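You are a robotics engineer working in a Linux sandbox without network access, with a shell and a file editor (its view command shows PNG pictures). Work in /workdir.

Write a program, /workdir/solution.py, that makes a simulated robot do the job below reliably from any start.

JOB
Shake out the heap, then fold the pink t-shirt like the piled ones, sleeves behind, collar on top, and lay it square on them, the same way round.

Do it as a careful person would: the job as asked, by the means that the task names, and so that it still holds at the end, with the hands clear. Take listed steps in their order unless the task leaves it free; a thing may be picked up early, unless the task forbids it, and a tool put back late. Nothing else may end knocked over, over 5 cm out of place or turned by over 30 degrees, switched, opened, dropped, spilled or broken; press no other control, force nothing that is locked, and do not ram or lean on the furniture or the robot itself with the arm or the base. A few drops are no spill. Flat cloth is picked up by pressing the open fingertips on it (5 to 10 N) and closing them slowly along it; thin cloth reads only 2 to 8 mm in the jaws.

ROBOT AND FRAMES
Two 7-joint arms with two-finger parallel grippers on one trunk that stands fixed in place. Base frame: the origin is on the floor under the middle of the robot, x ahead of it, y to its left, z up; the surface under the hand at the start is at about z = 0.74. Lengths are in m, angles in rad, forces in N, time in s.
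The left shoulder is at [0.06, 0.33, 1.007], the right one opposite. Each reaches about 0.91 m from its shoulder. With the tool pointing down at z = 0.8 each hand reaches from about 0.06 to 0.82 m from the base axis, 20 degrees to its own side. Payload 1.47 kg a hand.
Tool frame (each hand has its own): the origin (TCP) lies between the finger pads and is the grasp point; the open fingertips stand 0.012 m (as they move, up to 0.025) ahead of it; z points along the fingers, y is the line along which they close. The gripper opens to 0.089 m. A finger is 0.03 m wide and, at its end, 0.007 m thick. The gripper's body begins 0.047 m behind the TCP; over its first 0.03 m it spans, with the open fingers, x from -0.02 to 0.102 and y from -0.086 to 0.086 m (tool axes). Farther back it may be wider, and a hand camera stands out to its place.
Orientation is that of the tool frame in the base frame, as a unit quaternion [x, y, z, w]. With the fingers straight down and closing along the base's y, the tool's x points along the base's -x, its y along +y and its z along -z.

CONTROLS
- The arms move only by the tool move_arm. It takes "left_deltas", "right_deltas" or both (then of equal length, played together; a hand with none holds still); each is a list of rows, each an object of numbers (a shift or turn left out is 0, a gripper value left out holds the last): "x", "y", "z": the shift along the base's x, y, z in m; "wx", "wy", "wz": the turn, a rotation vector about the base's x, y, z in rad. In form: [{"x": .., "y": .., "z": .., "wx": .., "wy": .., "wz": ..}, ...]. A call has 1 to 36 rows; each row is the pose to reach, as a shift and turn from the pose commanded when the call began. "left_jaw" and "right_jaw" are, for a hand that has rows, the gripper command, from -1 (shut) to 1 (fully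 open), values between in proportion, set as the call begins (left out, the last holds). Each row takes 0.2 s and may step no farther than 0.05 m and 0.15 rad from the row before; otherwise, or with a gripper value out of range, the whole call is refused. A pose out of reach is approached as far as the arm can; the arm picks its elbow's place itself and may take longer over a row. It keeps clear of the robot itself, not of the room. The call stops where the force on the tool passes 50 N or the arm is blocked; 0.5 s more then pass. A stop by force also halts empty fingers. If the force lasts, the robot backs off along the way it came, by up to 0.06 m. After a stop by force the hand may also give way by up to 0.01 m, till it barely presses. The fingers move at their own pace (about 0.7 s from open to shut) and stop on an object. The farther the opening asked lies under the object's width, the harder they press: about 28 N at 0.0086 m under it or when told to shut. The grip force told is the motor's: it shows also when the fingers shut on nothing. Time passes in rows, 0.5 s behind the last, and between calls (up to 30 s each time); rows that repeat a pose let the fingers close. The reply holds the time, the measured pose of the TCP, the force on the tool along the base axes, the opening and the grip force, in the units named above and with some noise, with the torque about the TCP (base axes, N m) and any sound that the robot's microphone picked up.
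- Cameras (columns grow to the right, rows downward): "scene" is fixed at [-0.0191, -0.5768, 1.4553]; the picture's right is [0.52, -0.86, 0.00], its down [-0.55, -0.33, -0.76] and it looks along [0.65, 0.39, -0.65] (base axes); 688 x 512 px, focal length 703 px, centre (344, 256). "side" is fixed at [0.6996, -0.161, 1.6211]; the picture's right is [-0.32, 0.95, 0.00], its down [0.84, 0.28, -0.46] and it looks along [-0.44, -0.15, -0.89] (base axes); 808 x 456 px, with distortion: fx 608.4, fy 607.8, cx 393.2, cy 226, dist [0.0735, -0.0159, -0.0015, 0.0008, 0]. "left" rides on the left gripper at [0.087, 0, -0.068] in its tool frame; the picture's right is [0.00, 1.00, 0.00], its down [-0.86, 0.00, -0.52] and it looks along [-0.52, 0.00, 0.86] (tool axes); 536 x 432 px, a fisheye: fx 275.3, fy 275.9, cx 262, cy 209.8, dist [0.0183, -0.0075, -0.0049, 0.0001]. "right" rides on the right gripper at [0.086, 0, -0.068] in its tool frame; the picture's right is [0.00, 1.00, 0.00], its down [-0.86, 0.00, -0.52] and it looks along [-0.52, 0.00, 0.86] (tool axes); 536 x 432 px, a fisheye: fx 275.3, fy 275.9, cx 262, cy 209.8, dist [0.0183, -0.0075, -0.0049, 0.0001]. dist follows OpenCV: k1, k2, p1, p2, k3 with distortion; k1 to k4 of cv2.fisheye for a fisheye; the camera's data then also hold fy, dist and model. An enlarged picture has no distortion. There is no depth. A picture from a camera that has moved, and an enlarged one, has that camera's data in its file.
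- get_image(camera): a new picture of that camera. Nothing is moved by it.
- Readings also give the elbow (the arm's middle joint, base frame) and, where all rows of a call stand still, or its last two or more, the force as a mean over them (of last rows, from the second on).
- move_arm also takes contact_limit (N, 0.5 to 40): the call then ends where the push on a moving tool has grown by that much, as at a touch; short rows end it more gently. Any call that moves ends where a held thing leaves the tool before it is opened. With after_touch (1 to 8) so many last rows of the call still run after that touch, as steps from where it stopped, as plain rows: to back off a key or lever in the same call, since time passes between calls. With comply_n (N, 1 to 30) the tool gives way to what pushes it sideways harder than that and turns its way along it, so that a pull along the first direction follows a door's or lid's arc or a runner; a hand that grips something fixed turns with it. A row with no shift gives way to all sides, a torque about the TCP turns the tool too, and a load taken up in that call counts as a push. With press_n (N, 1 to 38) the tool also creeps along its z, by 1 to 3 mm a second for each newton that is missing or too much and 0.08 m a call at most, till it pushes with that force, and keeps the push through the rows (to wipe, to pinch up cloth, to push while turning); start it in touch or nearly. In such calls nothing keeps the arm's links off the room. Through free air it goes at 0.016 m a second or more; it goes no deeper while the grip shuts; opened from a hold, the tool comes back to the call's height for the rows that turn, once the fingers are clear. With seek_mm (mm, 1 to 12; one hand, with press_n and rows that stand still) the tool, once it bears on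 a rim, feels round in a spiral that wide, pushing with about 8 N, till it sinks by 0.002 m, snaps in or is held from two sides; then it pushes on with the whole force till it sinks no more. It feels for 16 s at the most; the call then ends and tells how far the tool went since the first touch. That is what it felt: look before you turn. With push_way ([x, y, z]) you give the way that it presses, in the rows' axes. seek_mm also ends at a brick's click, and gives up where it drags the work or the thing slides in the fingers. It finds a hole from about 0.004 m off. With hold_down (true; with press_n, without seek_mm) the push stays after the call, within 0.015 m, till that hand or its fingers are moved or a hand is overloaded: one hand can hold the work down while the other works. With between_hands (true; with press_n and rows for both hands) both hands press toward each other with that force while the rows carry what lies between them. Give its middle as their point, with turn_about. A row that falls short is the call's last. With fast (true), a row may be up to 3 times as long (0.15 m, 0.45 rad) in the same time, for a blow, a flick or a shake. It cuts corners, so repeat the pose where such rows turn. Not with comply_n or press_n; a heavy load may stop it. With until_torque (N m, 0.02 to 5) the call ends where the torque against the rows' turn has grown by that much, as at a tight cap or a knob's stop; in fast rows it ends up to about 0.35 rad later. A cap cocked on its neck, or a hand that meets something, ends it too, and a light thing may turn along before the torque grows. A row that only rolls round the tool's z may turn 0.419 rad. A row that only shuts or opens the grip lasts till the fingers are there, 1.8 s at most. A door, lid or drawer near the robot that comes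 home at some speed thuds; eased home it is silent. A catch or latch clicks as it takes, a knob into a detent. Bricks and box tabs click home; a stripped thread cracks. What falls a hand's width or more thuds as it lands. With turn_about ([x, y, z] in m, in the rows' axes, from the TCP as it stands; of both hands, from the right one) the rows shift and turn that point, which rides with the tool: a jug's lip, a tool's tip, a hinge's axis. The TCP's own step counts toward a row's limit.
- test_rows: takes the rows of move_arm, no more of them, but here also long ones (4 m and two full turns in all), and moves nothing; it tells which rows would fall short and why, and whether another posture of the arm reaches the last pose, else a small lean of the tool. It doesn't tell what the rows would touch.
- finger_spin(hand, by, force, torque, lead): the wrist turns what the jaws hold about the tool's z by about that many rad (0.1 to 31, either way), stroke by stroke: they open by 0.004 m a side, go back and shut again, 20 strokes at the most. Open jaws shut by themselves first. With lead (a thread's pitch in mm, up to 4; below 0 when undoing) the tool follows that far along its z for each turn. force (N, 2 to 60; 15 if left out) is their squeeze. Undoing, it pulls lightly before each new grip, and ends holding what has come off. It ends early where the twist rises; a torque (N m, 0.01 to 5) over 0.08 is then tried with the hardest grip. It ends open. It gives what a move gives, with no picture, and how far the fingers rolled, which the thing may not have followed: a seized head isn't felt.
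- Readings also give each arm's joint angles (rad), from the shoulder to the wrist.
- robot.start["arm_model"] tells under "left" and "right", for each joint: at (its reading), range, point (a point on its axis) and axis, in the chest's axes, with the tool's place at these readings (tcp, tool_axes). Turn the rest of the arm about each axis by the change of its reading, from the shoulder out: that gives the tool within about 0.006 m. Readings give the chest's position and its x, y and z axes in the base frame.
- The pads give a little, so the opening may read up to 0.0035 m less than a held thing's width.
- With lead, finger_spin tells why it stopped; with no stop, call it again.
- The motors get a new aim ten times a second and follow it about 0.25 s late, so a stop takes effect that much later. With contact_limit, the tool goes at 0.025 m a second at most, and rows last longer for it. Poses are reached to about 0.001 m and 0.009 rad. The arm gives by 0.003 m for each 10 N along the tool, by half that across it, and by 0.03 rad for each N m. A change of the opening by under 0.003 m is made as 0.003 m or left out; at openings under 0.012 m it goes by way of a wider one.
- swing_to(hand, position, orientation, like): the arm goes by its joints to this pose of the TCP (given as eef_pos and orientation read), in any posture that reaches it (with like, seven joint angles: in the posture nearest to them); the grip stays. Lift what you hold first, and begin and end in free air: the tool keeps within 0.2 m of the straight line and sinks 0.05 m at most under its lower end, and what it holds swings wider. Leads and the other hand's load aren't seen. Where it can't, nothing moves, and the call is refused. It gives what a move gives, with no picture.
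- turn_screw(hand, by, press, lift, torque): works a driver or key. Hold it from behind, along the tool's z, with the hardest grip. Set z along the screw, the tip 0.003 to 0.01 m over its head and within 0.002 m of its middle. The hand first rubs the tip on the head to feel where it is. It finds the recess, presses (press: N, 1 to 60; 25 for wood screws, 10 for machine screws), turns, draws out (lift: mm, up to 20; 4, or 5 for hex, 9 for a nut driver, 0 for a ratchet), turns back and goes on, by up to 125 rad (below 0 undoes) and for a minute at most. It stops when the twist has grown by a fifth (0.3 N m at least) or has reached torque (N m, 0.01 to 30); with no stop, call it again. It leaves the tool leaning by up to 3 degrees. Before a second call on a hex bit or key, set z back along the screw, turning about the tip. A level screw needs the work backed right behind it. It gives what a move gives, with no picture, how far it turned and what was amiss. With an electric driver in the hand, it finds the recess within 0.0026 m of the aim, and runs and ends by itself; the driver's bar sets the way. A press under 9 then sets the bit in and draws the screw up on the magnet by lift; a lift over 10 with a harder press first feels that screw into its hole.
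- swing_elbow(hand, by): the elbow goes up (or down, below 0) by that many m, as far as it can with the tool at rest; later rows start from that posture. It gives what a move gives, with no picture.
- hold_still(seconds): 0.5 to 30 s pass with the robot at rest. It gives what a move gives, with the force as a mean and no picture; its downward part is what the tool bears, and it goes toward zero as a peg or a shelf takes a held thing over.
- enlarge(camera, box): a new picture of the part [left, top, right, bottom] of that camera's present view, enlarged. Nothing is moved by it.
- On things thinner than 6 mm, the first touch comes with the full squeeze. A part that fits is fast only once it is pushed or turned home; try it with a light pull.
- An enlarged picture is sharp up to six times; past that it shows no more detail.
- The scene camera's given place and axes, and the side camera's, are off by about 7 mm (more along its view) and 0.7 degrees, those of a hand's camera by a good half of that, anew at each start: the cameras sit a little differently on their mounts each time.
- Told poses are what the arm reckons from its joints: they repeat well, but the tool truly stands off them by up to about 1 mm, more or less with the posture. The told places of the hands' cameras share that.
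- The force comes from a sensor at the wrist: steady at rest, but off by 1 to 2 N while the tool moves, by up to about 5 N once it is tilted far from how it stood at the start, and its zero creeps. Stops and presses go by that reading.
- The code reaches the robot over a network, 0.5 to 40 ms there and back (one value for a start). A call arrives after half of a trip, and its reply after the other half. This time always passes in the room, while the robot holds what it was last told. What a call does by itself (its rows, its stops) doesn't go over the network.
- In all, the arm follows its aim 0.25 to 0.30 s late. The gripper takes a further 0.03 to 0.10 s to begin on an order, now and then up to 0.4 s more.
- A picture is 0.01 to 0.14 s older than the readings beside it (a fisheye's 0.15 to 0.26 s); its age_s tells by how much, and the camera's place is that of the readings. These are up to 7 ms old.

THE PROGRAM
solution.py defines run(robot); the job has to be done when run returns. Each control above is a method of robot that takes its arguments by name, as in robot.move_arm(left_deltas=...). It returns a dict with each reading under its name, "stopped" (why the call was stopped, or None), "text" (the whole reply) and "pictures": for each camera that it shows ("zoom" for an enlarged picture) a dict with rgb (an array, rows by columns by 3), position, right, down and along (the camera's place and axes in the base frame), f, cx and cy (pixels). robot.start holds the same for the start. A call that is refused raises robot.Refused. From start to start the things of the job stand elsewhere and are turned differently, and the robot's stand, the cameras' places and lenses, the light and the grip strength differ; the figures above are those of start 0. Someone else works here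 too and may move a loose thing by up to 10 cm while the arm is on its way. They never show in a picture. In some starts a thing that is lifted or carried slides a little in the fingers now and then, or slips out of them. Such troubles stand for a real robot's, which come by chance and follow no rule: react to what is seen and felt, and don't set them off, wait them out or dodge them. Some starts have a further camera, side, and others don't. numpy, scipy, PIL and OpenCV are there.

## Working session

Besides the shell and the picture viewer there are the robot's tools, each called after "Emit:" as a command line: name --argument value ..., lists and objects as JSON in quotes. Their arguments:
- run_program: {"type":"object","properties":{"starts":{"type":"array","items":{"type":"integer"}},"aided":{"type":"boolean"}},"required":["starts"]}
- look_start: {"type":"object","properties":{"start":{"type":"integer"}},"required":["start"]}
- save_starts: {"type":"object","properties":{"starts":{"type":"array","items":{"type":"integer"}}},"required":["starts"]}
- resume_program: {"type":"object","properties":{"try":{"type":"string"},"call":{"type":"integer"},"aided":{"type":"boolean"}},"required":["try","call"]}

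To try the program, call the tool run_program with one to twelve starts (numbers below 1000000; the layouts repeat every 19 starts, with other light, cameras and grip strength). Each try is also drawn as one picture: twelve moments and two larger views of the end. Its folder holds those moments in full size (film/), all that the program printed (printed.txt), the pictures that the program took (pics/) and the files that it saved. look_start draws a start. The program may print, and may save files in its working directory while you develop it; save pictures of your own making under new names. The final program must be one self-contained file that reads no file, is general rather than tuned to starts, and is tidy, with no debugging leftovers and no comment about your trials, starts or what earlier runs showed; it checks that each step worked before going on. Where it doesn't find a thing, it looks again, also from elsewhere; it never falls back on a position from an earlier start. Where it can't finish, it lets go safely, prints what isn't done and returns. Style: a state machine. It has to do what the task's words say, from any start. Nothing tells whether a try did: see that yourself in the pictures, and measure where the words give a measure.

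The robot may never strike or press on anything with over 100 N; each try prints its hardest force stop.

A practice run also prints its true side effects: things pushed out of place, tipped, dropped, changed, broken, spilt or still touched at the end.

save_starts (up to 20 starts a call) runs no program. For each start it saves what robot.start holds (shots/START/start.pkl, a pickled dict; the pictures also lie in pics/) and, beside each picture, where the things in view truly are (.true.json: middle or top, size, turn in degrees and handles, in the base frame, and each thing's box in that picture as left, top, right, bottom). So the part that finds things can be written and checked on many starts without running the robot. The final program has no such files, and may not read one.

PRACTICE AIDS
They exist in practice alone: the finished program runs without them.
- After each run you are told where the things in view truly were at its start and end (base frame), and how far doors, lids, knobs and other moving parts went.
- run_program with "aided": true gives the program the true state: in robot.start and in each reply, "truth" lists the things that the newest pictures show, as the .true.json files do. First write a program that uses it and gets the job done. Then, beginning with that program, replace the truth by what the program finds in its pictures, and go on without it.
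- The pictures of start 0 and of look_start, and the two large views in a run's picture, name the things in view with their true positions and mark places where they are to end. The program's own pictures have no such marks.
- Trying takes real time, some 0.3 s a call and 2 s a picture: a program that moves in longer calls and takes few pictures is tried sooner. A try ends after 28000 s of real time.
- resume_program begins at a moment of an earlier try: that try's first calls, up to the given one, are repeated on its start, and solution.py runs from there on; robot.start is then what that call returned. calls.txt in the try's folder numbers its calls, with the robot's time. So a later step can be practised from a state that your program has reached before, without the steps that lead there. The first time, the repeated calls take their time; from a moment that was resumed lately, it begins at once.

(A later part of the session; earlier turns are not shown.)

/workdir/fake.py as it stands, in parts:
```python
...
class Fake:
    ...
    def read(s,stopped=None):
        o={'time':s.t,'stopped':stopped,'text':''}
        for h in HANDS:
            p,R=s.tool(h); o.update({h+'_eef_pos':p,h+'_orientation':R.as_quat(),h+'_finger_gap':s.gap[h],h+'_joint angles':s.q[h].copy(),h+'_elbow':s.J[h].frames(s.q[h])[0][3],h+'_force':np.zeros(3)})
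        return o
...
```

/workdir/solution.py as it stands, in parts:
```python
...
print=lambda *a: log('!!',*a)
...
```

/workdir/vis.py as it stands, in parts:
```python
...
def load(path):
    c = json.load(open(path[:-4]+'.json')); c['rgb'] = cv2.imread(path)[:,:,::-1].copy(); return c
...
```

```bash
cd /workdir; cat tracks.py
```

```text
from see import *
import copy

# ---------------------------------------------------------------- tracks

SHIRT_LENGTH, BODY_WIDTH, SHIRT_SPAN = 0.44, 0.32, 0.46
STRIP_INSET = 0.0135        # the strip's edges lie this far inside the pile's, as it opens while it hangs
UNROLL = 0.012              # the first side fold rolls outward by this much while the second is made
SECOND_FOLD = (-0.015, 0.002)             # the second is pinched off the wanted edge by this line in s
FOLD_DRIFT = 0.003          # and both come to lie this far to the left of where they are pinched
END_SHIFT = 0.017           # the cross fold is let go this far inside the pile's edge
GRIP = 0.049                # and is pinched this far from the middle on both sides, over the flaps
SLACK, STRETCH = 0.005, 0.013             # each hand yields while it hangs, and draws it smooth as it lands
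STACK_TILTS = (0.3, 0.0, -0.2)            # how the fingers may lean, tips toward the collar, to let it go
# How the fingers may lean, along their way and aside: to slide the bare pile, to slide it without touching
# the shirt on top, and to reach behind a far pile.
BARE_LEANS = [(0, 0), (-0.1, 0), (-0.2, 0), (-0.3, 0)]
LOADED_LEANS = [(0.15, 0), (0.05, 0)]
FAR_LEANS = [(along, aside) for along in (-0.1, -0.3) for aside in (0.2, -0.2, 0.4, -0.4)]
ARCS = [(side, length, turn) for side in np.arange(4) * np.pi / 2 for length in np.arange(0.01, 0.62, 0.015)
        for turn in np.arange(-0.7, 0.71, 0.07) if abs(turn) <= length / 0.35]


def pair_tracks(points, path, spin):
    """Two tracks about a path of (middle, height, turn) or (middle, height, turn, lean)."""
    half = (points[0] - points[1]) / 2
    return [[pose_at(middle + side * norm(half) * unit(heading(half) + turn), height, spin + turn, *lean)
             for middle, height, turn, *lean in path] for side in (1, -1)]


def line_track(point, inward, spin, height, end, way, length):
    """One point is lifted till all hangs from it, and drawn down along the way to the end."""
    start = end - length * way
    over = (point + 0.1 * inward + start) / 2
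    path = [(point, height + 0.003), (point + 0.04 * inward, 0.18), (point + 0.1 * inward, 0.36), (over, 0.56),
            (start, 0.51), (end - 0.55 * length * way, 0.25), (end - 0.15 * length * way, 0.05), (end, 0.015),
            (end, 0.1)]
    return [pose_at(at, rise, spin) for at, rise in path]


def sleeve_tracks(points, spin, end):
    """Two ends are lifted, turned across the robot's front and drawn away from it till their middle is at end."""
    middle, ahead = points.mean(0), unit(0)
    turn = wrap(2 * (np.pi / 2 - heading(points[0] - points[1]))) / 2
    path = [(middle, 0.003, 0), (middle, 0.12, 0), (end - 0.2 * ahead, 0.44, turn), (end - 0.38 * ahead, 0.37, turn),
            (end - 0.2 * ahead, 0.17, turn), (end - 0.06 * ahead, 0.04, turn), (end, 0.012, turn), (end, 0.1, turn)]
    return pair_tracks(points, path, spin)


def lay_tracks(points, outward, end, way):
    """Two points of the hem are lifted till the shirt hangs, and drawn along the way till their middle is at end.

    The hem leads, so the same face stays up as outward is turned onto the way.
    """
    middle, hang, turn = points.mean(0), SHIRT_LENGTH - 0.02, wrap(heading(way) - heading(outward))
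    first, start = middle - 0.15 * outward, end - (hang + 0.04) * way
    path = [(middle, 0.003, 0), (middle - 0.04 * outward, 0.12, 0), (first, 0.33, 0), (first, hang + 0.09, 0)]
    path += [(first + (start - first) * k, hang + 0.05 - 0.04 * k, turn * k) for k in (0.33, 0.67, 1)]
    path += [(end - 0.27 * way, 0.22, turn), (end - 0.08 * way, 0.04, turn), (end, 0.012, turn), (end, 0.1, turn)]
    return pair_tracks(points, path, heading(points[0] - points[1]) + np.pi / 2)


def tuck_tracks(points, inward):
    """Two points of a fold line rise till the flap hangs free, and come down so that it trails under."""
    middle, top, lean = points.mean(0), 0.165, 0.4 * inward
    path = [(0, 0.003, 0), (0.06 * top, 0.4 * top, 0), (0.3 * top, 0.78 * top, 0), (0.72 * top, top, 0),
            (0.62 * top, 0.8 * top, 0), (0.22 * top, 0.42 * top, 0.5), (-0.005, 0.03, 1), (-0.016, 0.012, 1),
            (-0.03, 0.03, 1), (-0.035, 0.1, 1)]
    return pair_tracks(points, [(middle + by * inward, height, 0, k * lean) for by, height, k in path],
                       heading(inward) + np.pi / 2)


def stack_tracks(points, way, pile, height, tilt):
    """The strip is lifted by its cross fold and drawn over the pile from the collar's end, the hem underneath.

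    The hands stand close, so they lean apart, the cameras outward.
    """
    middle, turn = points.mean(0), wrap(heading(pile.way) - heading(way))
    end, hang, lean = pile.at(END_SHIFT - pile.length / 2), pile.length, tilt * pile.way
    start, top = end + (hang + 0.01) * pile.way, height + hang + 0.03
    path = [(middle, 0.003, 0), (middle, 0.1, 0), (middle, top, 0), ((middle + start) / 2, top, turn / 2),
            (start, top, turn), (start, top - 0.05, turn),
            (end + 0.5 * hang * pile.way, height + 0.45 * hang, turn, lean / 2),
            (end + 0.025 * pile.way, height + 0.035, turn, lean), (end, height + 0.018, turn, lean),
            (end - 0.015 * pile.way, height + 0.036, turn, lean), (end - 0.015 * pile.way, height + 0.07, turn, lean),
            (end + 0.03 * pile.way, height + 0.13, turn, lean)]
    left, right = np.array(pair_tracks(points, path, heading(across(way))))
    apart = (left - right)[:, :2] / norm(points[0] - points[1])
    outward = np.array([0] + [-SLACK] * 7 + [STRETCH] * 3 + [0.04])[:, None]
    for track, side, lean in ((left, 1, 0.25), (right, -1, 0.15)):
        track[:, :2] += side * outward * apart
        track[:, 3:5] -= side * lean * apart
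    right[:, 5] += np.pi
    return left, right


def push_track(pile, side, length, turn, lean):
    """The fingers set down behind the pile, slide it along an arc and draw back."""
    behind = (pile.length if abs(math.cos(side)) > 0.5 else pile.width) / 2 + FINGER_WIDTH / 2
    track = []
    for k, extra in [(0, 0.022), *((k, 0) for k in np.linspace(0, 1, 9)), (1, 0.015)]:
        box = pile.slid(side, k * length, k * turn)
        way = heading(pile.way) + side + k * turn
        track.append(pose_at(box.middle - (behind + extra) * unit(way), 0.0, way,
                             lean[0] * unit(way) + lean[1] * across(unit(way))))
    return np.array(track)


def push_way(room, pile, arc, leans):
    """The right hand's track for that arc, or None if hand or pile would not keep to the table and in reach."""
    side, length, turn = arc
    if not all(room.on_table(pile.slid(side, k * length, k * turn).corners(), -0.025) for k in (0.5, 1)):
        return None
    for lean in leans:
        options = []
        for flip in (np.pi, 0):
            try:
                track, cost = wound("right", push_track(pile, *arc, lean) + [0, 0, 0, 0, 0, flip])
            except Trouble:
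                continue
            if room.on_table(track[:, :2], 0.02) and room.fit("right", track, False)[0].all():
                options.append((cost + 0.3 * (flip == 0), track))
        if options:
            return best_first(options)[0][1]
    return None


def push_plan(room, pile, cost, leans, suits=lambda end, arc: True):
    """The cheapest arc along which the right hand can slide the pile: its track, and the pile at its end."""
    ranked = sorted((cost(pile.slid(*arc)) + 0.02 * arc[1] + 0.02 * abs(arc[2]), arc) for arc in ARCS)
    for price, arc in ranked:
        track = push_way(room, pile, arc, leans) if price < np.inf else None
        if track is not None and suits(pile.slid(*arc), arc):
            return track, pile.slid(*arc)
    raise Trouble("the pile cannot be slid that way")


def loading_cost(room, pile):
    """How awkward it is for the arms to lay a packet on a pile that stands there."""
    room = copy.copy(room)
    room.pile = pile
    points = np.array([pile.at(0, GRIP), pile.at(0, -GRIP)])
    tracks = stack_tracks(points, pile.way, pile, room.pile_height, STACK_TILTS[0])
    try:
        left, right = (wound(hand, track[4::2])[0] for hand, track in zip(HANDS, tracks))
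        return room.settle_way([dict(zip(HANDS, poses)) for poses in zip(left, right)])[1]
    except Trouble:
        return np.inf
```

```bash
cd /workdir; sed -n 1,420p job.py
```

```text
from tracks import *
import collections
import enum

# ---------------------------------------------------------------- the job

State = enum.Enum("State", "SURVEY ASSESS DRAW_OUT SHAKE_OUT SPREAD FOLD_SIDE FETCH_PILE STACK CHECK RETURN_PILE DONE")
MOST_VISITS = {State.SURVEY: 4, State.ASSESS: 160, State.SHAKE_OUT: 60, State.STACK: 10, State.RETURN_PILE: 20}
MOST_PACKETS = 5            # so many times the shirt may be folded onto the pile till it lies neatly
SPARE = 0.003               # all but the last two times it must be this far within the limits
FOLD_STATIONS = np.linspace(-0.27, 0.08, 15)


class Job:
    """Each state's method does one step and returns the next state."""

    def __init__(self, robot):
        self.room = Room()
        self.arms = Arms(robot, self.room)
        self.visits = collections.Counter()
        self.home = None            # where the pile belongs
        self.fetched = False        # whether the pile has been slid away from there
        self.dock = None            # where it is to stand while it is loaded
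        self.places = None          # where the shirt may be spread, the best first
        self.packet = None          # the box of the shirt, once it lies neatly on the pile
        self.fault = None           # what was not neat about it at the last check
        self.expected = None        # where to look for the shirt first
        self.cloth = None           # the shirt as it was last seen
        self.shaken = False
        self.flat = False           # whether it has been spread by its hem and since then only been folded
        self.shakes = 0             # shakes since the shirt was last drawn out
        self.spreads = 0            # spreads since it was last shaken
        self.packets = 0            # how often it has been folded onto the pile
        self.inset = STRIP_INSET    # corrected after each packet that is taken off again
        self.held = None            # the ends of the last shake
        self.by_sleeve = False      # whether it has just been drawn out to the left by its left sleeve

    def run(self):
        state = State.SURVEY
        while state is not State.DONE:
            self.visits[state] += 1
            if self.visits[state] > MOST_VISITS.get(state, 40):
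                return self.give_up(state)
            try:
                state = getattr(self, state.name.lower())()
            except Trouble as trouble:
                print(f"{state.name}: {trouble}")
                self.let_go()
                state = State.ASSESS if self.home else State.SURVEY
        print(f"Not done: the pink t-shirt lies on the pile, but {self.fault}." if self.fault
              else "The pink t-shirt lies folded on the pile.")

    # ------------------------------------------------------------ looking

    def wide_view(self, hand, y, height=0.004):
        """A top view of the table round y from the hand's whole picture."""
        self.arms.travel({hand: pose_at((0.4, y), 0.46, lean=(0.35, 0))}, gap=0, rest=2)
        picture = self.arms.call("get_image", camera=hand)["pictures"][hand]
        return TopView(picture, (0.55, y), np.array([0.45, 0.8]), height, 0.003)

    def close_view(self, point, distance):
        """An enlarged picture from the right hand's camera above the point, or slantwise if that is out of reach."""
        point = np.array([max(point[0], 0.37), max(point[1], self.room.right + 0.14)])
        outward = unit(bearing("right", point))
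        for slant in np.arange(0, 0.75, 0.05):
            pose = pose_at(point - distance * math.sin(slant) * outward, distance * math.cos(slant),
                           lean=slant * outward + [0.25, 0])
            pose = shifted(pose, -rotation_of(pose).apply(CAMERA))
            if self.room.fit("right", pose[None])[0][0]:
                break
        self.arms.travel({"right": pose}, rest=2)
        return self.arms.call("enlarge", camera="right", box=[110, 0, 420, 252])["pictures"]["zoom"]

    def find(self, colour, guess, height, distance):
        """The garment of that colour, seen whole from above: at the guess, or wherever a wider look shows it."""
        places = [max(-0.5, self.room.right + 0.25), 0.15]
        for _ in range(5):
            if guess is None:
                view = self.wide_view("right", places[0], height)
                places.reverse()
            else:
                view = TopView(self.close_view(guess, distance), guess, 0.42, height)
            patch = view.patch(getattr(view, colour))
            if patch and patch.whole and guess is not None:
                return patch
            guess = patch and patch.box(unit(0)).middle
            distance = min(distance + 0.05, 0.66)
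        raise Trouble(f"no {colour} shirt is seen whole")

    def find_cloth(self):
        self.cloth = self.find("pink", self.expected, 0.004, 0.57)
        self.expected = self.cloth.box(unit(0)).middle
        return self.cloth

    def find_pile(self, guess):
        """Measures the bare pile. Its rounded rim shows a little less than it is."""
        box = self.find("teal", guess, self.room.pile_height - 0.005, 0.45).folded_box()
        if box is None:
            raise Trouble("the pile's print is not seen")
        self.room.pile = Box(box.middle, box.way, box.length + 0.01, box.width + 0.008)
        return self.room.pile

    def watch_pile(self):
        """Measures the pile again. If someone has moved it, it belongs where it stands now."""
        before, pile = self.room.pile, self.find_pile(self.room.pile.middle)
        if math.hypot(pile.length - before.length, pile.width - before.width) > 0.015:
            self.room.pile = before         # a part of it is hidden
        elif pile.offset_from(before) > 0.025 and not self.fetched:
            self.choose_dock()

    def find_packet(self, guess):
        return self.find("pink", guess, self.room.pile_height + 0.018, 0.45)

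    def pile_under(self, packet):
        """The pile's box, shifted as far as it takes to hold all of the pile that shows beside the shirt."""
        pile = self.room.pile
        view = TopView(packet.view.camera, pile.middle, 0.25, self.room.pile_height - 0.005)
        bare = view.patch(view.teal, 0.0003)
        if bare is None:
            return pile
        shifts = [max(places.max() - size / 2, 0) + min(places.min() + size / 2, 0)
                  for places, size in zip(pile.local(bare.points), (pile.length, pile.width))]
        return Box(pile.at(*shifts), pile.way, pile.length, pile.width)

    def feel_down(self, pose, to):
        """Lowers the right hand from the pose till it touches; returns the pose there."""
        self.arms.move({"right": pose}, step=0.03)
        if not self.arms.move({"right": np.r_[pose[:2], to, pose[3:]]}, step=0.003, contact_limit=4):
            raise Trouble("the hand touched nothing")
        return self.arms.pose("right")

    # ------------------------------------------------------------ planning

    def dock_plan(self, pile, strip=None, pulls=3):
        """The pushes that take the pile to where both hands work well over it, as (track, the pile at its end).

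        A pile that the hand cannot get behind is first pulled nearer.
        """
        room = self.room
        if loading_cost(room, pile) < (0.3 if self.fetched else 0.11):
            return []

        def cost(box):
            (x, y), angle = box.middle, heading(box.way)
            handy = -0.36 < y < min(room.left - 0.43, -0.1) and abs(angle) < 0.45
            if not handy or (strip and box.gap_to(strip) < 0.02):
                return np.inf
            reach = max(distance_from("left", box.middle) - 0.755, 0)
            return abs(y + 0.25) + 3 * reach + 0.7 * max(0.44 - x, 0) + 0.2 * abs(angle + 0.08)

        def suits(end, arc):
            side, length, turn = arc
            askew = Box(end.middle, unit(heading(end.way) + 0.07), end.length, end.width)
            return (push_way(room, end, (side + np.pi, length, -turn), LOADED_LEANS) is not None
                    and loading_cost(room, askew) < 0.25)

        try:
            return [push_plan(room, pile, cost, BARE_LEANS, suits)]
        except Trouble:
            if pulls == 0:
                raise
        nearer = distance_from("right", pile.middle) - 0.04
        pull = push_plan(room, pile, lambda box: max(distance_from("right", box.middle), nearer)
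                         + norm(box.way - pile.way), FAR_LEANS)
        return [pull, *self.dock_plan(pull[1], strip, pulls - 1)]

    def choose_dock(self):
        """Takes the pile's present place for its own, and picks where it is to be loaded."""
        pushes = self.dock_plan(self.room.pile)
        self.home, self.dock, self.places = self.room.pile, pushes[-1][1] if pushes else self.room.pile, None

    def can_fold_at(self, middle, way):
        """Whether a shirt there points about as the pile will, and leaves room for it once it is a strip."""
        return (-0.35 < heading(way) < 0.6
                and Box(middle, way, SHIRT_LENGTH, self.dock.width).gap_to(self.dock) > 0.025)

    def work_places(self):
        """Where the spread shirt may lie, as (cost, box); places where it can be folded first."""
        room, places = self.room, []
        for angle, y, spare in itertools.product(np.radians(np.arange(-180, 180, 10)), np.arange(-0.2, 0.24, 0.02),
                                                 (0.003, 0.025)):
            way = unit(angle)
            x = max(room.near + spare, 0.25) + SHIRT_LENGTH / 2 * abs(way[0]) + 0.14 * way[1] ** 2 + 0.08 * abs(way[1])
            box = Box((x, y), way, SHIRT_LENGTH, BODY_WIDTH)
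            sleeves = Box(box.at(0.1), way, 0.14, SHIRT_SPAN)
            if (room.on_table(box.corners(), -0.02) and box.corners()[:, 1].max() < room.left
                    and min(box.gap_to(room.pile), sleeves.gap_to(room.pile) + 0.02) > 0.035):
                cost = 0.3 * (1 - way[0]) + 0.15 * (spare < 0.01) + 0.2 * abs(y - self.dock.middle[1] - 0.3)
                foldable = -0.2 < angle < 0.4 and self.can_fold_at(box.at(0, -0.015), way)
                places.append((cost + (self.folding_cost(box) if foldable else 3.5), box))
        return best_first(places)

    def folding_cost(self, box):
        """How awkward the side folds are for the arms if the shirt lands there a little askew."""
        cost = 0
        for side in (1, -1):
            askew = Box(box.middle, unit(heading(box.way) - side * 0.06), box.length, box.width)
            points = np.array([askew.at(s, side * 0.08) for s in (-0.2, 0.18)])
            plans = self.room.plans([track[:8:3] for track in tuck_tracks(points, -side * across(askew.way))])
            cost += plans[0][0] if plans else 1.5
        return cost

    def lay_plans(self, points, outward):
        """Plans for laying the shirt at the best places, held at those points of its hem."""
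        self.places = self.places or self.work_places()
        found, tried = [], collections.Counter()
        for cost, box in self.places:
            angle = round(heading(box.way), 2)
            tried[angle] += 1
            if found and cost > found[0][0] + 0.1 or len(found) == 4:
                break
            if tried[angle] <= 3:
                plans = self.room.plans(lay_tracks(points, outward, box.at(-0.2), -box.way))
                found = best_first(found + [(cost + 0.3 * price + 5 * max(price - 0.9, 0), plan)
                                            for price, plan in plans[:1]])
        return found

    def overhangs(self, frame):
        """By how much the shirt's left (1) and right (-1) edges lie outside the wanted strip, along its length."""
        right, left = self.cloth.sides(frame, FOLD_STATIONS)
        half = self.room.pile.width / 2 - self.inset
        return {1: left - half, -1: -right - half}

    def side_to_fold(self, frame):
        """Which side of the shirt is to be folded, 1 for the left, -1 the right or 0; None if one is too narrow."""
        over = self.overhangs(frame)
        if min(over[1].min(), over[-1].min()) < -0.036:
            return None
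        side = max(over, key=lambda side: over[side].max())
        return side if over[side].max() > 0.03 or (over[1] + over[-1]).max() > 0.026 else 0

    def grip_near(self, wish):
        """The nearest point to the wish where both fingers find cloth on one level; farther in after a miss."""
        room, cloth, pile = self.room, self.cloth, self.room.pile
        top = Box(pile.middle, pile.way, pile.length - 0.04, pile.width - 0.04)
        astride = (pile.distance(cloth.points) < 0.042) & (top.distance(cloth.points) > 0)
        shallow = cloth.depth[cloth.mask] < 0.004 + 0.008 * min(self.arms.misses, 3)
        poor = astride | shallow | (cloth.points[:, 0] < room.near + 0.012)
        return cloth.points[np.argmin(np.linalg.norm(cloth.points - wish, axis=1) + poor)]

    def left_sleeve(self):
        """The shirt's left sleeve or shoulder, if that can be told: drawn out by it, the shirt comes to lie face up."""
        outline, hem, box = self.cloth.outline, self.cloth.hem(), self.cloth.folded_box()
        if not self.flat or not (hem or box) or self.arms.misses > 2:
            return None
        far = hem.at(0.29, 0.3 if box else -0.3) if hem else box.at(box.length / 2 + 0.1, 0.3)
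        return outline[np.argmin(np.linalg.norm(outline - far, axis=1))]

    def was_held(self, tip):
        return self.held is not None and np.linalg.norm(self.held - tip, axis=1).min() < 0.1

    def corner_to_lift(self):
        """A far corner, if possible one that hung free in the last shake; another after several misses."""
        tips = sorted(self.cloth.tips(), key=self.was_held)
        return tips[self.arms.misses // 3 % len(tips)]

    def ends_to_shake(self):
        """Both sleeves, if they can be told; else two corners about as far apart, not the two that were held last."""
        outline = self.cloth.outline
        sleeves = outline[[np.argmax(outline[:, 1]), np.argmax(outline @ unit(-0.7))]]
        if self.by_sleeve and norm(sleeves[0] - sleeves[1]) > 0.27:
            return sleeves
        pairs = [np.array(pair) for pair in itertools.combinations(self.cloth.tips()[:5], 2)
                 if norm(pair[0] - pair[1]) > 0.33 and not all(map(self.was_held, pair))]
        return max(pairs, key=lambda pair: norm(pair[0] - pair[1]), default=None)

    def middle_y(self, half):
        """The y nearest to the robot's middle with half a width of free table on both sides."""
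        return min(max(self.room.pile.corners()[:, 1].max() + half, 0), self.room.left - 0.27)

    # ------------------------------------------------------------ states

    def survey(self):
        """Finds the table's edges and the pile, and feels how high that is."""
        room, y = self.room, min(self.arms.pose("right")[1], -0.3)
        for _ in range(3):
            room.right = y - 0.2
            view = self.wide_view("right", y, 0.0)
            edge, pile = view.side_edge(), view.patch(view.teal)
            if edge and y - 0.7 < edge[0] < y:
                break
            y = pile.middle[1] + 0.05 if pile and pile.middle[1] < y - 0.1 else y + 0.08
        else:
            raise Trouble("the table's right edge is not seen")
        room.right, room.near = edge[0], max(edge[1], 0.18)
        heap = view.patch(view.pink)
        self.expected = heap and heap.middle
        edge = self.wide_view("left", 0.3, 0.0).side_edge()
        if edge is None or edge[0] < room.right + 0.8:
            raise Trouble("the table's left edge is not seen")
        room.left = edge[0]
        spot = pile.middle if pile else self.find("teal", None, 0.04, 0.45).middle
        above, _ = room.settle({"right": pose_at(spot, 0.15, bearing("right", spot))})
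        self.arms.travel(above, gap=0)
        room.pile_height = self.feel_down(raised(above, -0.06)["right"], TABLE_Z)[2] - TABLE_Z
        self.arms.move(above)
        if self.find_pile(spot).distance(spot) > 0 or room.pile_height < 0.01:
            raise Trouble("the pile was not under the hand")
        self.choose_dock()
        return State.ASSESS

    def assess(self):
        """Looks at the shirt and picks the step that it needs."""
        cloth = self.find_cloth()
        gaps = self.room.pile.distance(cloth.points)
        if np.mean(gaps == 0) > 0.6 and self.shaken:
            return State.CHECK
        self.packet = None
        if np.mean(gaps == 0) > 0.1:
            return State.DRAW_OUT
        frame = cloth.front() if self.flat else None
        side = self.side_to_fold(frame) if frame else None
        if side == 0:
            return State.FETCH_PILE
        if side and (self.overhangs(frame)[-side].max() < 0.03 or self.can_fold_at(frame.at(-0.08), frame.way)):
            return State.FOLD_SIDE
        if self.fetched:
            return State.RETURN_PILE if gaps.min() > 0.07 else State.DRAW_OUT
        if self.shaken and not self.by_sleeve and self.spreads < 3 and (side or not self.flat) and cloth.hem():
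            return State.SPREAD
        if self.shakes < 3 and self.visits[State.DRAW_OUT] and not self.flat and self.ends_to_shake() is not None:
            return State.SHAKE_OUT
        return State.DRAW_OUT

    def draw_out(self):
        """Lifts the heap by one corner, shakes it and draws it out into a line beside the pile."""
        room, sleeve = self.room, self.left_sleeve()
        tip = self.corner_to_lift() if sleeve is None else sleeve
        inward = self.cloth.inward(tip)
        point = self.grip_near(tip + 0.02 * inward)
        height = room.pile_height * (room.pile.distance(point) < 0.02)
        end, line, length = np.array([max(0.42, room.near + 0.2), self.middle_y(0.3) + 0.21]), unit(np.pi / 2), 0.5
        if end[1] - 0.47 < room.pile.corners()[:, 1].max():
            end, line, length = np.array([max(0.28, room.near + 0.05), min(room.left - 0.12, 0.2)]), unit(np.pi), 0.42
        plans = []
        for short, spin in itertools.product((0, 0.15), heading(inward) + np.array([0, np.pi / 2])):
            track = line_track(point, inward, spin, height, end - short * line, line, length)
            plans += [(cost + 4 * short, plan) for cost, plan in room.plans([track])]
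        way = self.arms.take(best_first(plans), slack=0.03)
        self.flat, self.by_sleeve, self.held, self.shakes = False, False, None, 0
        self.arms.carry(*way[:3])
        self.arms.shake(way[2], 1)
        self.expected = middle_of(way[-1]) - 0.21 * line
        self.arms.carry(*way[3:-1])
        self.arms.release(way[-1])
        self.by_sleeve = sleeve is not None and line[1] > 0.5
        return State.ASSESS

    def shake_out(self):
        """Takes both ends, stretches and shakes the shirt between them and lays it down hem first."""
        self.shakes, self.spreads, self.flat = self.shakes + 1, 0, False
        points = np.array([self.grip_near(tip + 0.02 * self.cloth.inward(tip)) for tip in self.ends_to_shake()])
        self.by_sleeve = False
        end = np.array([max(0.66, self.room.near + 0.41), self.middle_y(0.27)])
        line = heading(points[0] - points[1])
        plans = [plan for spin in (0, np.pi / 2) for plan in self.room.plans(sleeve_tracks(points, line + spin, end))]
        way = self.arms.take(best_first(plans), slack=0.02)
        self.expected = end - [0.17, 0]
        self.arms.carry(*way[:2])

        def apart(station, by):
            return {hand: shifted(station[hand], (0, side * by / 2, 0)) for hand, side in zip(HANDS, (1, -1))}

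        span = way[1]["left"][1] - way[1]["right"][1]
        self.arms.move(apart(way[1], max(0.5 - span, 0.01)), step=0.005, contact_limit=4)
        more = self.arms.pose("left")[1] - self.arms.pose("right")[1] - span - 0.015
        way, _ = self.room.settle_way([apart(station, more) for station in way[1:]])
        self.arms.carry(way[0])
        self.arms.shake(way[0], 2)
        self.arms.carry(*way[1:-1])
        self.arms.release(way[-1])
        self.shaken, self.held = True, np.array([way[-1][hand][:2] for hand in HANDS])
        return State.ASSESS

    def spread(self):
        """Takes the hem by its corners, shakes the shirt and lays it out flat where it can be folded."""
        self.spreads, self.flat, self.by_sleeve = self.spreads + 1, False, False
        self.watch_pile()
        hem = self.cloth.hem()
        points = np.array([self.grip_near(hem.at(0.018, side * (hem.width / 2 - 0.018))) for side in (1, -1)])
        way = self.arms.take(self.lay_plans(points, -hem.way))
        self.expected = middle_of(way[-4])
        self.arms.carry(*way[:3])
        self.arms.shake(way[2], 1)
        self.arms.carry(*way[3:-1])
        self.arms.release(way[-1])
        self.flat, self.held = True, None
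        return State.ASSESS

    def fold_side(self):
        """Folds one side with its sleeve behind the body."""
        frame = self.cloth.front()
        side = self.side_to_fold(frame)
        other = self.overhangs(frame)[-side]
        line = np.array([0, self.room.pile.width / 2 - self.inset - side * FOLD_DRIFT])
        if other.max() > 0.03:
            line[1] -= UNROLL
        else:
            line += SECOND_FOLD - np.polyfit(FOLD_STATIONS, other + UNROLL, 1) / 2
        first, last = self.cloth.ends(frame, side * line[1])
        first += max(self.room.near - frame.at(first, side * line[1])[0], 0)
        inset = 0.021 + 0.008 * min(self.arms.misses, 3)
        points = np.array([frame.at(s, side * np.polyval(line, s)) for s in (first + inset, last - inset)])
        way = self.arms.take(self.room.plans(tuck_tracks(points, -side * across(frame.way))))
        self.arms.carry(*way[:3], step=0.035)
        self.arms.carry(*way[3:-2], step=0.025)
        self.arms.release(*way[-2:], gap=0.025)
        return State.ASSESS

    def push(self, track):
        """Slides the pile along the track with the fingers just above the table: open, unless they lean aside."""
        level = abs(track[0, 3:5] @ across(unit(track[0, 5]))) < 0.01
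        above, _ = self.room.settle({"right": shifted(track[0], (0, 0, 0.12))})
        self.arms.travel(above, FULL_GAP if level else 0)
        if not self.arms.prepare([{"right": shifted(pose, (0, 0, 0.02))} for pose in track]):
            raise Trouble("the arm cannot follow the push")
        touch = self.feel_down(shifted(track[0], (0, 0, 0.06)), TABLE_Z - 0.03)
        if touch[2] > TABLE_Z + (0.005 if level else 0.015):
            raise Trouble("the fingers met something above the table")
        stations = [{"right": np.r_[pose[:2], touch[2] + 0.0025, pose[3:]]} for pose in track]
```

```bash
cd /workdir; sed -n 420,571p job.py; cat pk4.py; cat pk5.py
```

```text
        stations = [{"right": np.r_[pose[:2], touch[2] + 0.0025, pose[3:]]} for pose in track]
        self.arms.move(*stations[:2], step=0.008)
        self.arms.move(*stations[2:-1], step=0.018, rest=2)
        self.arms.move(stations[-1], self.room.settle(raised(stations[-1], 0.13))[0])

    def fetch_pile(self):
        """Slides the pile into the reach of both hands, if it lies beyond."""
        strip = self.cloth.box(self.cloth.front().way)
        self.watch_pile()
        try:
            pushes = self.dock_plan(self.room.pile, strip)
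        except Trouble:
            print("The shirt lies in the pile's way.")
            return State.DRAW_OUT
        if not pushes:
            return State.STACK
        (track, end), self.fetched = pushes[0], True
        try:
            self.push(track)
        finally:
            self.find_pile(end.middle)
        return State.STACK if loading_cost(self.room, self.room.pile) < 0.3 else State.ASSESS

    def stack(self):
        """Folds the strip across as it is lifted, and lays it on the pile."""
        cloth, pile = self.find_cloth(), self.room.pile
        front = cloth.front()
        if front is None:
            raise Trouble("the strip has come apart")
        frame = cloth.midline(front, FOLD_STATIONS)
        fold = frame.local(cloth.outline)[0].max() - pile.length
        (right,), (left,) = cloth.sides(frame, [fold])
        points = np.array([frame.at(fold, (right + left) / 2 + t) for t in (GRIP, -GRIP)])
        tracks = [stack_tracks(points, frame.way, pile, self.room.pile_height, tilt) for tilt in STACK_TILTS]
        plans = [*filter(None, (self.room.plan(HANDS, pair) for pair in tracks)), *self.room.plans(tracks[1])]
        way = self.arms.take(plans, 0.04, force=9, least=0.0046)
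        self.arms.carry(*way[:2], step=0.035)
        self.expected = pile.middle
        self.arms.carry(*way[2:4], step=0.03, turn=0.1, rest=3)
        self.arms.carry(*way[4:-3], step=0.025)
        self.arms.release(*way[-3:], gap=0.025)
        self.packets += 1
        return State.CHECK

    def misfit(self, packet):
        """By how much the packet's edges miss the pile's: collar, fold, left, right; above 0 where it sticks out."""
        pile = self.room.pile
        s, t = pile.local(packet.outline)
        return np.array([s.max(), -s.min(), t.max(), -t.min()]) - np.repeat([pile.length, pile.width], 2) / 2

    def fault_of(self, packet, spare):
        """What keeps the shirt on the pile from being neat with so much to spare, or None."""
        pile, box, misfit = self.room.pile, packet.folded_box(), self.misfit(packet)
        if box is None or box.way @ pile.way < math.cos(0.2):
            return "its print does not show the way that the pile's does"
        if np.abs(np.r_[misfit, misfit.reshape(2, 2).sum(1)]).max() > 0.025 - spare:
            return "it does not fit the pile's edges"
        s, t = box.local(packet.star()[0])
        if abs(t) > 0.019 - spare or box.length / 2 - s < 0.11:
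            return "its collar does not show in the middle"
        sides = np.abs(packet.sides(box, np.linspace(-0.085, 0.075, 17)))
        if np.median(sides.sum(0)) < pile.width - 0.025 + spare:
            return "it is too narrow"
        if max(misfit.max(), *(sides.max(1) - np.median(sides, axis=1))) > 0.015 - spare:
            return "a part of it sticks out"
        if packet.area / (box.length * box.width) < 0.82 + 10 * spare:
            return "it is not square"
        if packet.creased(Box(box.at(-0.04), box.way, 0.14, box.width)) > 0.08:
            return "it is not smooth"
        return None

    def check(self):
        """Judges the shirt on the pile. One that is not neat is taken off and begun again, while tries are left."""
        spare = SPARE if self.packet is None and self.packets < MOST_PACKETS - 1 else 0
        self.cloth, self.packet = self.find_packet(self.room.pile.middle), None
        self.room.pile = self.pile_under(self.cloth)
        self.fault = self.fault_of(self.cloth, spare)
        if self.fault and self.packets < MOST_PACKETS:
            print(f"The shirt is taken off the pile again: {self.fault}.")
            if self.arms.misses == 0:
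                self.inset += np.clip(self.misfit(self.cloth)[2:].sum() - 0.003, -0.02, 0.02) / 6
            return State.DRAW_OUT
        self.packet = self.cloth.folded_box() or self.room.pile
        return State.RETURN_PILE if self.fetched else State.DONE

    def return_pile(self):
        """Slides the pile toward its own place. Under the shirt it is followed by the shirt's outline."""
        if not self.packet:
            self.watch_pile()
        pile, leans = self.room.pile, LOADED_LEANS + ([] if self.packet else BARE_LEANS)
        track, end = push_plan(self.room, pile, self.home.offset_from, leans)
        try:
            self.push(track)
        finally:
            if self.packet:
                self.expected, after = end.middle, self.find_packet(end.middle).folded_box()
                self.room.pile = pile.carried(self.packet, after) if after else end
            else:
                self.find_pile(end.middle)
        pile, leeway = self.room.pile, min(0.02 + 0.005 * self.visits[State.RETURN_PILE], 0.04)
        self.fetched = norm(pile.middle - self.home.middle) > leeway or pile.way @ self.home.way < math.cos(10 * leeway)
        return State.CHECK if self.packet else State.ASSESS

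    # ------------------------------------------------------------ ending

    def let_go(self):
        """Lowers what the hands hold over the table, away from its edges, opens them and lifts them clear."""
        arms, room, floor = self.arms, self.room, TABLE_Z + self.room.pile_height + 0.05

        def draw_in():
            station = {hand: pose for hand, pose in arms.poses().items() if arms.gap(hand) < 0.02 and pose[2] > floor}
            if any(map(arms.holds, station)):
                x, y = middle_of(arms.poses(filter(arms.holds, station)))
                inward = max(room.near + 0.15 - x, 0), min(room.left - 0.2 - y, 0), 0
                arms.move(room.settle({hand: shifted(pose, inward) for hand, pose in station.items()})[0])

        def lower():
            if any(map(arms.holds, HANDS)):
                shut = {hand: np.r_[pose[:2], min(pose[2], floor), pose[3:]]
                        for hand, pose in arms.poses().items() if arms.gap(hand) < 0.02}
                arms.move(room.settle(shut)[0])

        def part():
            arms.stay(HANDS, 3, gaps={hand: max(arms.gap(hand), 0.04) for hand in HANDS})

        def lift():
            low = {hand: np.r_[pose[:2], floor + 0.05, pose[3:]] for hand, pose in arms.poses().items()
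                   if pose[2] < floor + 0.04}
            if low:
                arms.move(room.settle(low)[0])

        for step in (draw_in, lower, part, lift):
            try:
                step()
            except Trouble as trouble:
                print(f"While letting go: {trouble}")

    def give_up(self, state):
        """Puts the pile back if it can, and tells what is not done."""
        try:
            if self.fetched:
                self.return_pile()
        except Trouble as trouble:
            print(f"While putting the pile back: {trouble}")
        self.let_go()
        print(f"Not done: {state.name} failed too often.",
              "" if self.packet else "The pink t-shirt does not lie neatly on the pile.",
              "The pile is not back in its place." if self.fetched else "")


def run(robot):
    Job(robot).run()
"""pk4.py RUNS : strip edges about the star axis vs packet edges about its star axis, and about the pile"""
import sys,glob,os,numpy as np,cv2,pickle
from vis import *
from see import *
np.set_printoptions(suppress=True,linewidth=200)
def run(d):
    R=[]
    F=sorted([(int(os.path.basename(p).split('_')[0]),p) for p in glob.glob(d+'/pics/*_zoom.png')])
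    strip=None;pile=None;hist=[]
    for n,p in F:
        c=load(p); al=np.array(c['along']); m=(np.array(c['position'])+al*(0.74-c['position'][2])/al[2])[:2]
        v=TopView(c,m,0.42,0.004,0.004); pt=v.patch(v.pink); tl=v.patch(v.teal)
        if tl and tl.whole and tl.area>0.04 and norm(tl.middle-m)<0.17: pile=(c,m)
        if not(pt and pt.whole and pt.star()): continue
        if 0.06<pt.area<0.088 and pt.front(): strip=(c,pt.middle,n); continue
        if strip and pt.area<0.06:
            sc,sm,sn=strip; strip=None
            v=TopView(sc,sm,0.3); s=v.patch(v.pink); fr=s.front()
            if fr is None or pile is None: continue
            ss=s.sides(fr,[0.09,0.0,-0.09,-0.18,-0.27]); sw=ss[1]-ss[0]; so=-ss.mean(0)
            v=TopView(pile[0],pile[1],0.3,0.037); b=v.patch(v.teal).folded_box(); b=Box(b.middle,b.way,b.length+0.01,b.width+0.008)
            v=TopView(c,m,0.3,0.06); pk=v.patch(v.pink); box=pk.folded_box()
            if norm(box.middle-b.middle)>0.05: continue
            S=pk.sides(b,np.array([0.08,0.04,0,-0.04,-0.08])); s_,t_=b.local(pk.outline)
            mis=np.array([s_.max(),-s_.min(),t_.max(),-t_.min()])-np.repeat([b.length,b.width],2)/2
            med=np.median(np.abs(pk.sides(box,np.linspace(-0.085,0.075,17))).sum(0))
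            R.append((d[5:],n,dict(sw=sw,so=so,L=S[1]-b.width/2,R=-S[0]-b.width/2,mis=mis,med=med,star=box.local(pk.star()[0])[1],starp=b.local(pk.star()[0])[1],turn=(heading(b.way)-heading(fr.way))/10,fill=pk.area/box.length/box.width)))
    return R
if __name__=='__main__':
    from multiprocessing import Pool
    with Pool(2) as p: R=sum(p.map(run,sorted(sum([glob.glob('runs/%03d_*'%int(r)) for r in sys.argv[1:]],[])),1),[])
    pickle.dump(R,open('v/pk.pkl','wb'))
import sys,glob,os,numpy as np,cv2,pickle
from vis import *
from see import *
ST=[0.07,0.0,-0.09,-0.18,-0.26]
def run(d):
    R=[];seq=[]
    F=sorted([(int(os.path.basename(p).split('_')[0]),p) for p in glob.glob(d+'/pics/*_zoom.png')])
    for n,p in F:
        c=load(p); al=np.array(c['along']); m=(np.array(c['position'])+al*(0.74-c['position'][2])/al[2])[:2]
        v=TopView(c,m,0.42,0.004,0.004); pt=v.patch(v.pink)
        if not(pt and pt.whole and pt.star() and pt.area>0.06 and pt.front()): continue
        v=TopView(c,pt.middle,0.33); s=v.patch(v.pink); fr=s.front()
        if not fr: continue
        r,l=s.sides(fr,ST); k=(l.max()<0.112)+(r.min()>-0.112)
        seq.append((int(l.max()<0.112)+int(r.min()>-0.112),l,-r,heading(fr.way),n))
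        if [x[0] for x in seq[-3:]]==[0,1,2]:
            R.append((d[5:],n,1 if seq[-2][1].max()<0.112 else -1,seq[-3:]))
    return R
if __name__=='__main__':
    from multiprocessing import Pool
    with Pool(2) as p: R=sum(p.map(run,sorted(sum([glob.glob('runs/%03d_*'%int(r)) for r in sys.argv[1:]],[])),1),[])
    pickle.dump(R,open('v/st.pkl','wb'))
    np.set_printoptions(suppress=True,linewidth=200,precision=0)
    for run_ in('064','066','067'):
        for first in(1,-1):
            r=[x[3] for x in R if x[0].startswith(run_) and x[2]==first]
            if not r: continue
            f1=np.array([x[1][1 if first==1 else 2] for x in r])*1000; f2=np.array([x[2][1 if first==1 else 2] for x in r])*1000; s2=np.array([x[2][2 if first==1 else 1] for x in r])*1000
            print(run_,'first','L' if first==1 else 'R',len(r),'first edge',f1.mean(0),'then',f2.mean(0),f2.std(0),'second',s2.mean(0),s2.std(0),'width',(f2+s2).mean().round(),(f2+s2).mean(1).std().round(1),'so',(-first*(f2-s2)[:,1]/2).round())
```

```bash
cd /workdir; python - <<'E'
import pickle,numpy as np
np.set_printoptions(suppress=True,linewidth=200,precision=0)
R=pickle.load(open('v/st.pkl','rb'))
for run_ in('064','066','067'):
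    for first in(1,-1):
        r=[x[3] for x in R if x[0].startswith(run_) and x[2]==first]
        if not r: continue
        f1=np.array([x[1][1 if first==1 else 2] for x in r])*1000; f2=np.array([x[2][1 if first==1 else 2] for x in r])*1000; s2=np.array([x[2][2 if first==1 else 1] for x in r])*1000
        print(run_,'first','L' if first==1 else 'R',len(r),'first edge',f1.mean(0),'then',f2.mean(0),f2.std(0),'second',s2.mean(0),s2.std(0),'width',(f2+s2).mean().round(),(f2+s2).mean(1).std().round(1),'so',(-first*(f2-s2)[:,1]/2).round())
E
grep -n "FOLD_DRIFT\|STRIP_INSET =\|UNROLL =\|SECOND_FOLD =" runs/064*/solution.py runs/066*/solution.py 2>/dev/null | head; ls old; grep -n "FOLD_DRIFT\|STRIP_INSET =\|UNROLL =\|SECOND_FOLD =" old/*/tracks.py old/*/job.py
```

```text
064 first L 4 first edge [72. 71. 72. 71. 69.] then [75. 78. 80. 83. 87.] [ 6.  6.  8.  9. 13.] second [87. 81. 79. 84. 86.] [9. 9. 9. 7. 6.] width 164.0 4.8 so [13. -2. -5.  1.]
064 first R 7 first edge [77. 75. 73. 72. 72.] then [78. 80. 83. 83. 83.] [7. 7. 7. 7. 6.] second [84. 80. 78. 78. 77.] [8. 9. 8. 8. 8.] width 161.0 5.5 so [10. -9.  5. -2. -4.  8. -6.]
066 first L 8 first edge [71. 66. 63. 64. 63.] then [72. 73. 74. 75. 75.] [3. 4. 6. 7. 7.] second [97. 95. 94. 95. 96.] [4. 4. 6. 6. 5.] width 170.0 2.3 so [15.  7. 11. 13. 17.  9.  8.  8.]
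066 first R 5 first edge [78. 76. 76. 76. 78.] then [78. 81. 83. 84. 85.] [10. 10. 11. 11. 10.] second [79. 74. 72. 74. 74.] [5. 4. 5. 6. 7.] width 157.0 6.3 so [ 6. -9.  4. 13.  4.]
067 first L 6 first edge [72. 66. 65. 66. 63.] then [72. 74. 77. 81. 83.] [4. 4. 5. 5. 5.] second [95. 92. 88. 93. 95.] [2. 3. 3. 2. 2.] width 170.0 3.6 so [ 8. 11. 12.  8.  4. 13.]
067 first R 11 first edge [80. 76. 73. 73. 73.] then [81. 84. 86. 87. 87.] [8. 7. 5. 6. 4.] second [80. 75. 74. 75. 75.] [7. 6. 5. 5. 5.] width 161.0 4.7 so [ 9. -2.  4. -3.  9.  1.  7. 16.  4.  5. -2.]
runs/064_start171/solution.py:788:STRIP_INSET = 0.013         # the strip's edges lie this far inside the pile's, as it opens while it hangs
runs/064_start171/solution.py:789:UNROLL = 0.012              # the first side fold rolls outward by this much while the second is made
runs/064_start171/solution.py:790:SECOND_FOLD = (-0.015, 0.002)             # the second is pinched off the wanted edge by this line in s
runs/064_start171/solution.py:791:FOLD_DRIFT = 0.003          # and both come to lie this far to the left of where they are pinched
runs/064_start171/solution.py:1293:        line = np.array([0, self.room.pile.width / 2 - STRIP_INSET - side * FOLD_DRIFT])
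runs/064_start172/solution.py:788:STRIP_INSET = 0.013         # the strip's edges lie this far inside the pile's, as it opens while it hangs
runs/064_start172/solution.py:789:UNROLL = 0.012              # the first side fold rolls outward by this much while the second is made
runs/064_start172/solution.py:790:SECOND_FOLD = (-0.015, 0.002)             # the second is pinched off the wanted edge by this line in s
runs/064_start172/solution.py:791:FOLD_DRIFT = 0.003          # and both come to lie this far to the left of where they are pinched
runs/064_start172/solution.py:1293:        line = np.array([0, self.room.pile.width / 2 - STRIP_INSET - side * FOLD_DRIFT])
acts.py
arms.py
c5
c6
c7
c8
c9
dev.py
job.py
see.py
tracks.py
old/c6/tracks.py:9:UNROLL = 0.015              # the first side fold rolls outward by this much while the second is made
old/c7/tracks.py:7:STRIP_INSET = 0.007         # the strip's edges lie this far inside the pile's, as it opens a little when it hangs
old/c7/tracks.py:8:UNROLL = 0.01               # the first side fold rolls outward by this much while the second is made
old/c7/tracks.py:9:SECOND_FOLD = (-0.025, -0.002)            # the second is pinched off the wanted edge by this line in s
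old/c7/tracks.py:10:FOLD_DRIFT = 0.007          # and both come to lie this far to the left of where they are pinched
old/c8/tracks.py:8:UNROLL = 0.012              # the first side fold rolls outward by this much while the second is made
old/c8/tracks.py:9:SECOND_FOLD = (-0.015, 0.002)             # the second is pinched off the wanted edge by this line in s
old/c8/tracks.py:10:FOLD_DRIFT = 0.003          # and both come to lie this far to the left of where they are pinched
old/c9/tracks.py:7:STRIP_INSET = 0.0115        # the strip's edges lie this far inside the pile's, as it opens while it hangs
old/c9/tracks.py:8:UNROLL = 0.012              # the first side fold rolls outward by this much while the second is made
old/c9/tracks.py:9:SECOND_FOLD = (-0.015, 0.002)             # the second is pinched off the wanted edge by this line in s
old/c9/tracks.py:10:FOLD_DRIFT = 0.003          # and both come to lie this far to the left of where they are pinched
old/c7/job.py:372:        line = np.array([0, self.room.pile.width / 2 - STRIP_INSET - side * FOLD_DRIFT])
old/c8/job.py:384:        line = self.strip_edge() - [0, side * FOLD_DRIFT]
old/c9/job.py:387:        line = np.array([0, self.room.pile.width / 2 - self.inset - side * FOLD_DRIFT])
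```

```bash
cd /workdir; d=$(ls -d runs/066_* | head -1); python - <<E
import re
def fn(p,name):
    s=open(p).read(); m=re.search(r'( *)def %s\(.*?(?=\n\1def |\n\n\n|\nclass )'%name,s,re.S); return m.group(0) if m else ''
import difflib
for name in('fold_side','front','tuck_tracks','overhangs','side_to_fold','sides','ends','star','pair_tracks','take','pinch'):
    a=fn('runs/064_start171/solution.py',name); b=fn('final.py',name)
    print(name, len(a),len(b)); print('\n'.join(difflib.unified_diff(a.split('\n'),b.split('\n'),lineterm='',n=1)))
E
python - <<'E'
import pickle,numpy as np
np.set_printoptions(suppress=True,linewidth=200,precision=0)
R=pickle.load(open('/workdir/v/st.pkl','rb'))
for x in R:
    s=x[3]; f=x[2]
    print(x[0],x[1],'L' if f==1 else 'R','head %.0f'%np.degrees(s[0][3]),'flat',(s[0][1][2:]*1000).mean().round(),(s[0][2][2:]*1000).mean().round(),'first',(s[1][1 if f==1 else 2]*1000).mean().round(),'strip L,R',(s[2][1]*1000).mean().round(),(s[2][2]*1000).mean().round())
E
```

```text
fold_side 1021 1020
--- 
+++ 
@@ -5,3 +5,3 @@
         other = self.overhangs(frame)[-side]
-        line = np.array([0, self.room.pile.width / 2 - STRIP_INSET - side * FOLD_DRIFT])
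+        line = np.array([0, self.room.pile.width / 2 - self.inset - side * FOLD_DRIFT])
         if other.max() > 0.03:
front 835 918
--- 
+++ 
@@ -14,3 +14,4 @@
                 return None
-        return frame if self.creased(Box(frame.at(-0.11), frame.way, 0.3, 0.15)) < 0.08 else None
+        chest, body = (self.creased(Box(frame.at(0.04 - half), frame.way, 2 * half, 0.15)) for half in (0.075, 0.15))
+        return frame if chest < 0.08 and body < 0.16 else None
 
tuck_tracks 617 617

overhangs 314 313
--- 
+++ 
@@ -3,3 +3,3 @@
         right, left = self.cloth.sides(frame, FOLD_STATIONS)
-        half = self.room.pile.width / 2 - STRIP_INSET
+        half = self.room.pile.width / 2 - self.inset
         return {1: left - half, -1: -right - half}
side_to_fold 421 421

sides 331 331

ends 312 312

star 869 869

pair_tracks 349 349

take 1224 1224

pinch 0 0

064_start172 268 L head 1 flat 155.0 161.0 first 63.0 strip L,R 71.0 96.0
064_start173 459 R head 10 flat 150.0 164.0 first 83.0 strip L,R 70.0 92.0
064_start174 137 R head -0 flat 150.0 159.0 first 66.0 strip L,R 90.0 73.0
064_start176 134 R head 10 flat 149.0 162.0 first 78.0 strip L,R 74.0 85.0
064_start179 189 R head 2 flat 157.0 162.0 first 73.0 strip L,R 81.0 79.0
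064_start181 508 R head 1 flat 150.0 161.0 first 67.0 strip L,R 80.0 73.0
064_start182 131 R head 3 flat 159.0 151.0 first 76.0 strip L,R 72.0 87.0
064_start186 176 L head 1 flat 160.0 156.0 first 77.0 strip L,R 85.0 82.0
064_start186 431 L head -1 flat 161.0 158.0 first 80.0 strip L,R 91.0 75.0
064_start186 686 R head -0 flat 152.0 164.0 first 72.0 strip L,R 91.0 81.0
064_start188 189 L head -2 flat 153.0 146.0 first 64.0 strip L,R 74.0 81.0
066_start191 138 R head 1 flat 154.0 159.0 first 77.0 strip L,R 73.0 88.0
066_start194 345 L head 11 flat 150.0 162.0 first 60.0 strip L,R 68.0 101.0
066_start196 136 L head 12 flat 158.0 154.0 first 71.0 strip L,R 82.0 90.0
066_start196 660 L head 10 flat 154.0 161.0 first 65.0 strip L,R 70.0 96.0
066_start196 1210 R head 16 flat 151.0 156.0 first 61.0 strip L,R 83.0 66.0
066_start197 135 L head 12 flat 161.0 151.0 first 64.0 strip L,R 74.0 100.0
066_start197 532 L head 10 flat 156.0 159.0 first 63.0 strip L,R 67.0 101.0
066_start198 134 R head 5 flat 154.0 152.0 first 80.0 strip L,R 77.0 85.0
066_start201 170 R head 0 flat 146.0 168.0 first 88.0 strip L,R 68.0 96.0
066_start201 358 R head 0 flat 150.0 163.0 first 78.0 strip L,R 72.0 78.0
066_start205 530 L head 1 flat 155.0 149.0 first 65.0 strip L,R 77.0 92.0
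066_start206 167 L head -1 flat 151.0 160.0 first 66.0 strip L,R 76.0 92.0
066_start208 134 L head 11 flat 159.0 157.0 first 69.0 strip L,R 78.0 93.0
067_start190 302 R head 5 flat 156.0 145.0 first 71.0 strip L,R 74.0 88.0
067_start190 508 R head 1 flat 161.0 159.0 first 75.0 strip L,R 81.0 80.0
067_start193 299 R head -0 flat 144.0 162.0 first 72.0 strip L,R 76.0 86.0
067_start194 530 R head 15 flat 150.0 154.0 first 72.0 strip L,R 79.0 77.0
067_start195 272 R head 9 flat 154.0 161.0 first 85.0 strip L,R 74.0 92.0
067_start195 393 R head 13 flat 157.0 148.0 first 73.0 strip L,R 85.0 85.0
067_start197 239 L head 9 flat 164.0 147.0 first 68.0 strip L,R 78.0 92.0
067_start197 344 R head 15 flat 124.0 149.0 first 74.0 strip L,R 71.0 86.0
067_start197 445 L head 13 flat 163.0 154.0 first 69.0 strip L,R 78.0 94.0
067_start199 524 L head 10 flat 158.0 160.0 first 65.0 strip L,R 73.0 95.0
067_start200 300 L head -0 flat 164.0 157.0 first 69.0 strip L,R 80.0 93.0
067_start200 467 L head -3 flat 160.0 149.0 first 69.0 strip L,R 84.0 90.0
067_start201 286 R head 2 flat 164.0 156.0 first 85.0 strip L,R 66.0 96.0
067_start201 440 R head 2 flat 140.0 163.0 first 71.0 strip L,R 77.0 85.0
067_start205 243 R head -0 flat 152.0 152.0 first 74.0 strip L,R 69.0 82.0
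067_start205 454 L head -1 flat 149.0 146.0 first 60.0 strip L,R 71.0 92.0
067_start206 487 R head -1 flat 160.0 152.0 first 73.0 strip L,R 80.0 77.0
```

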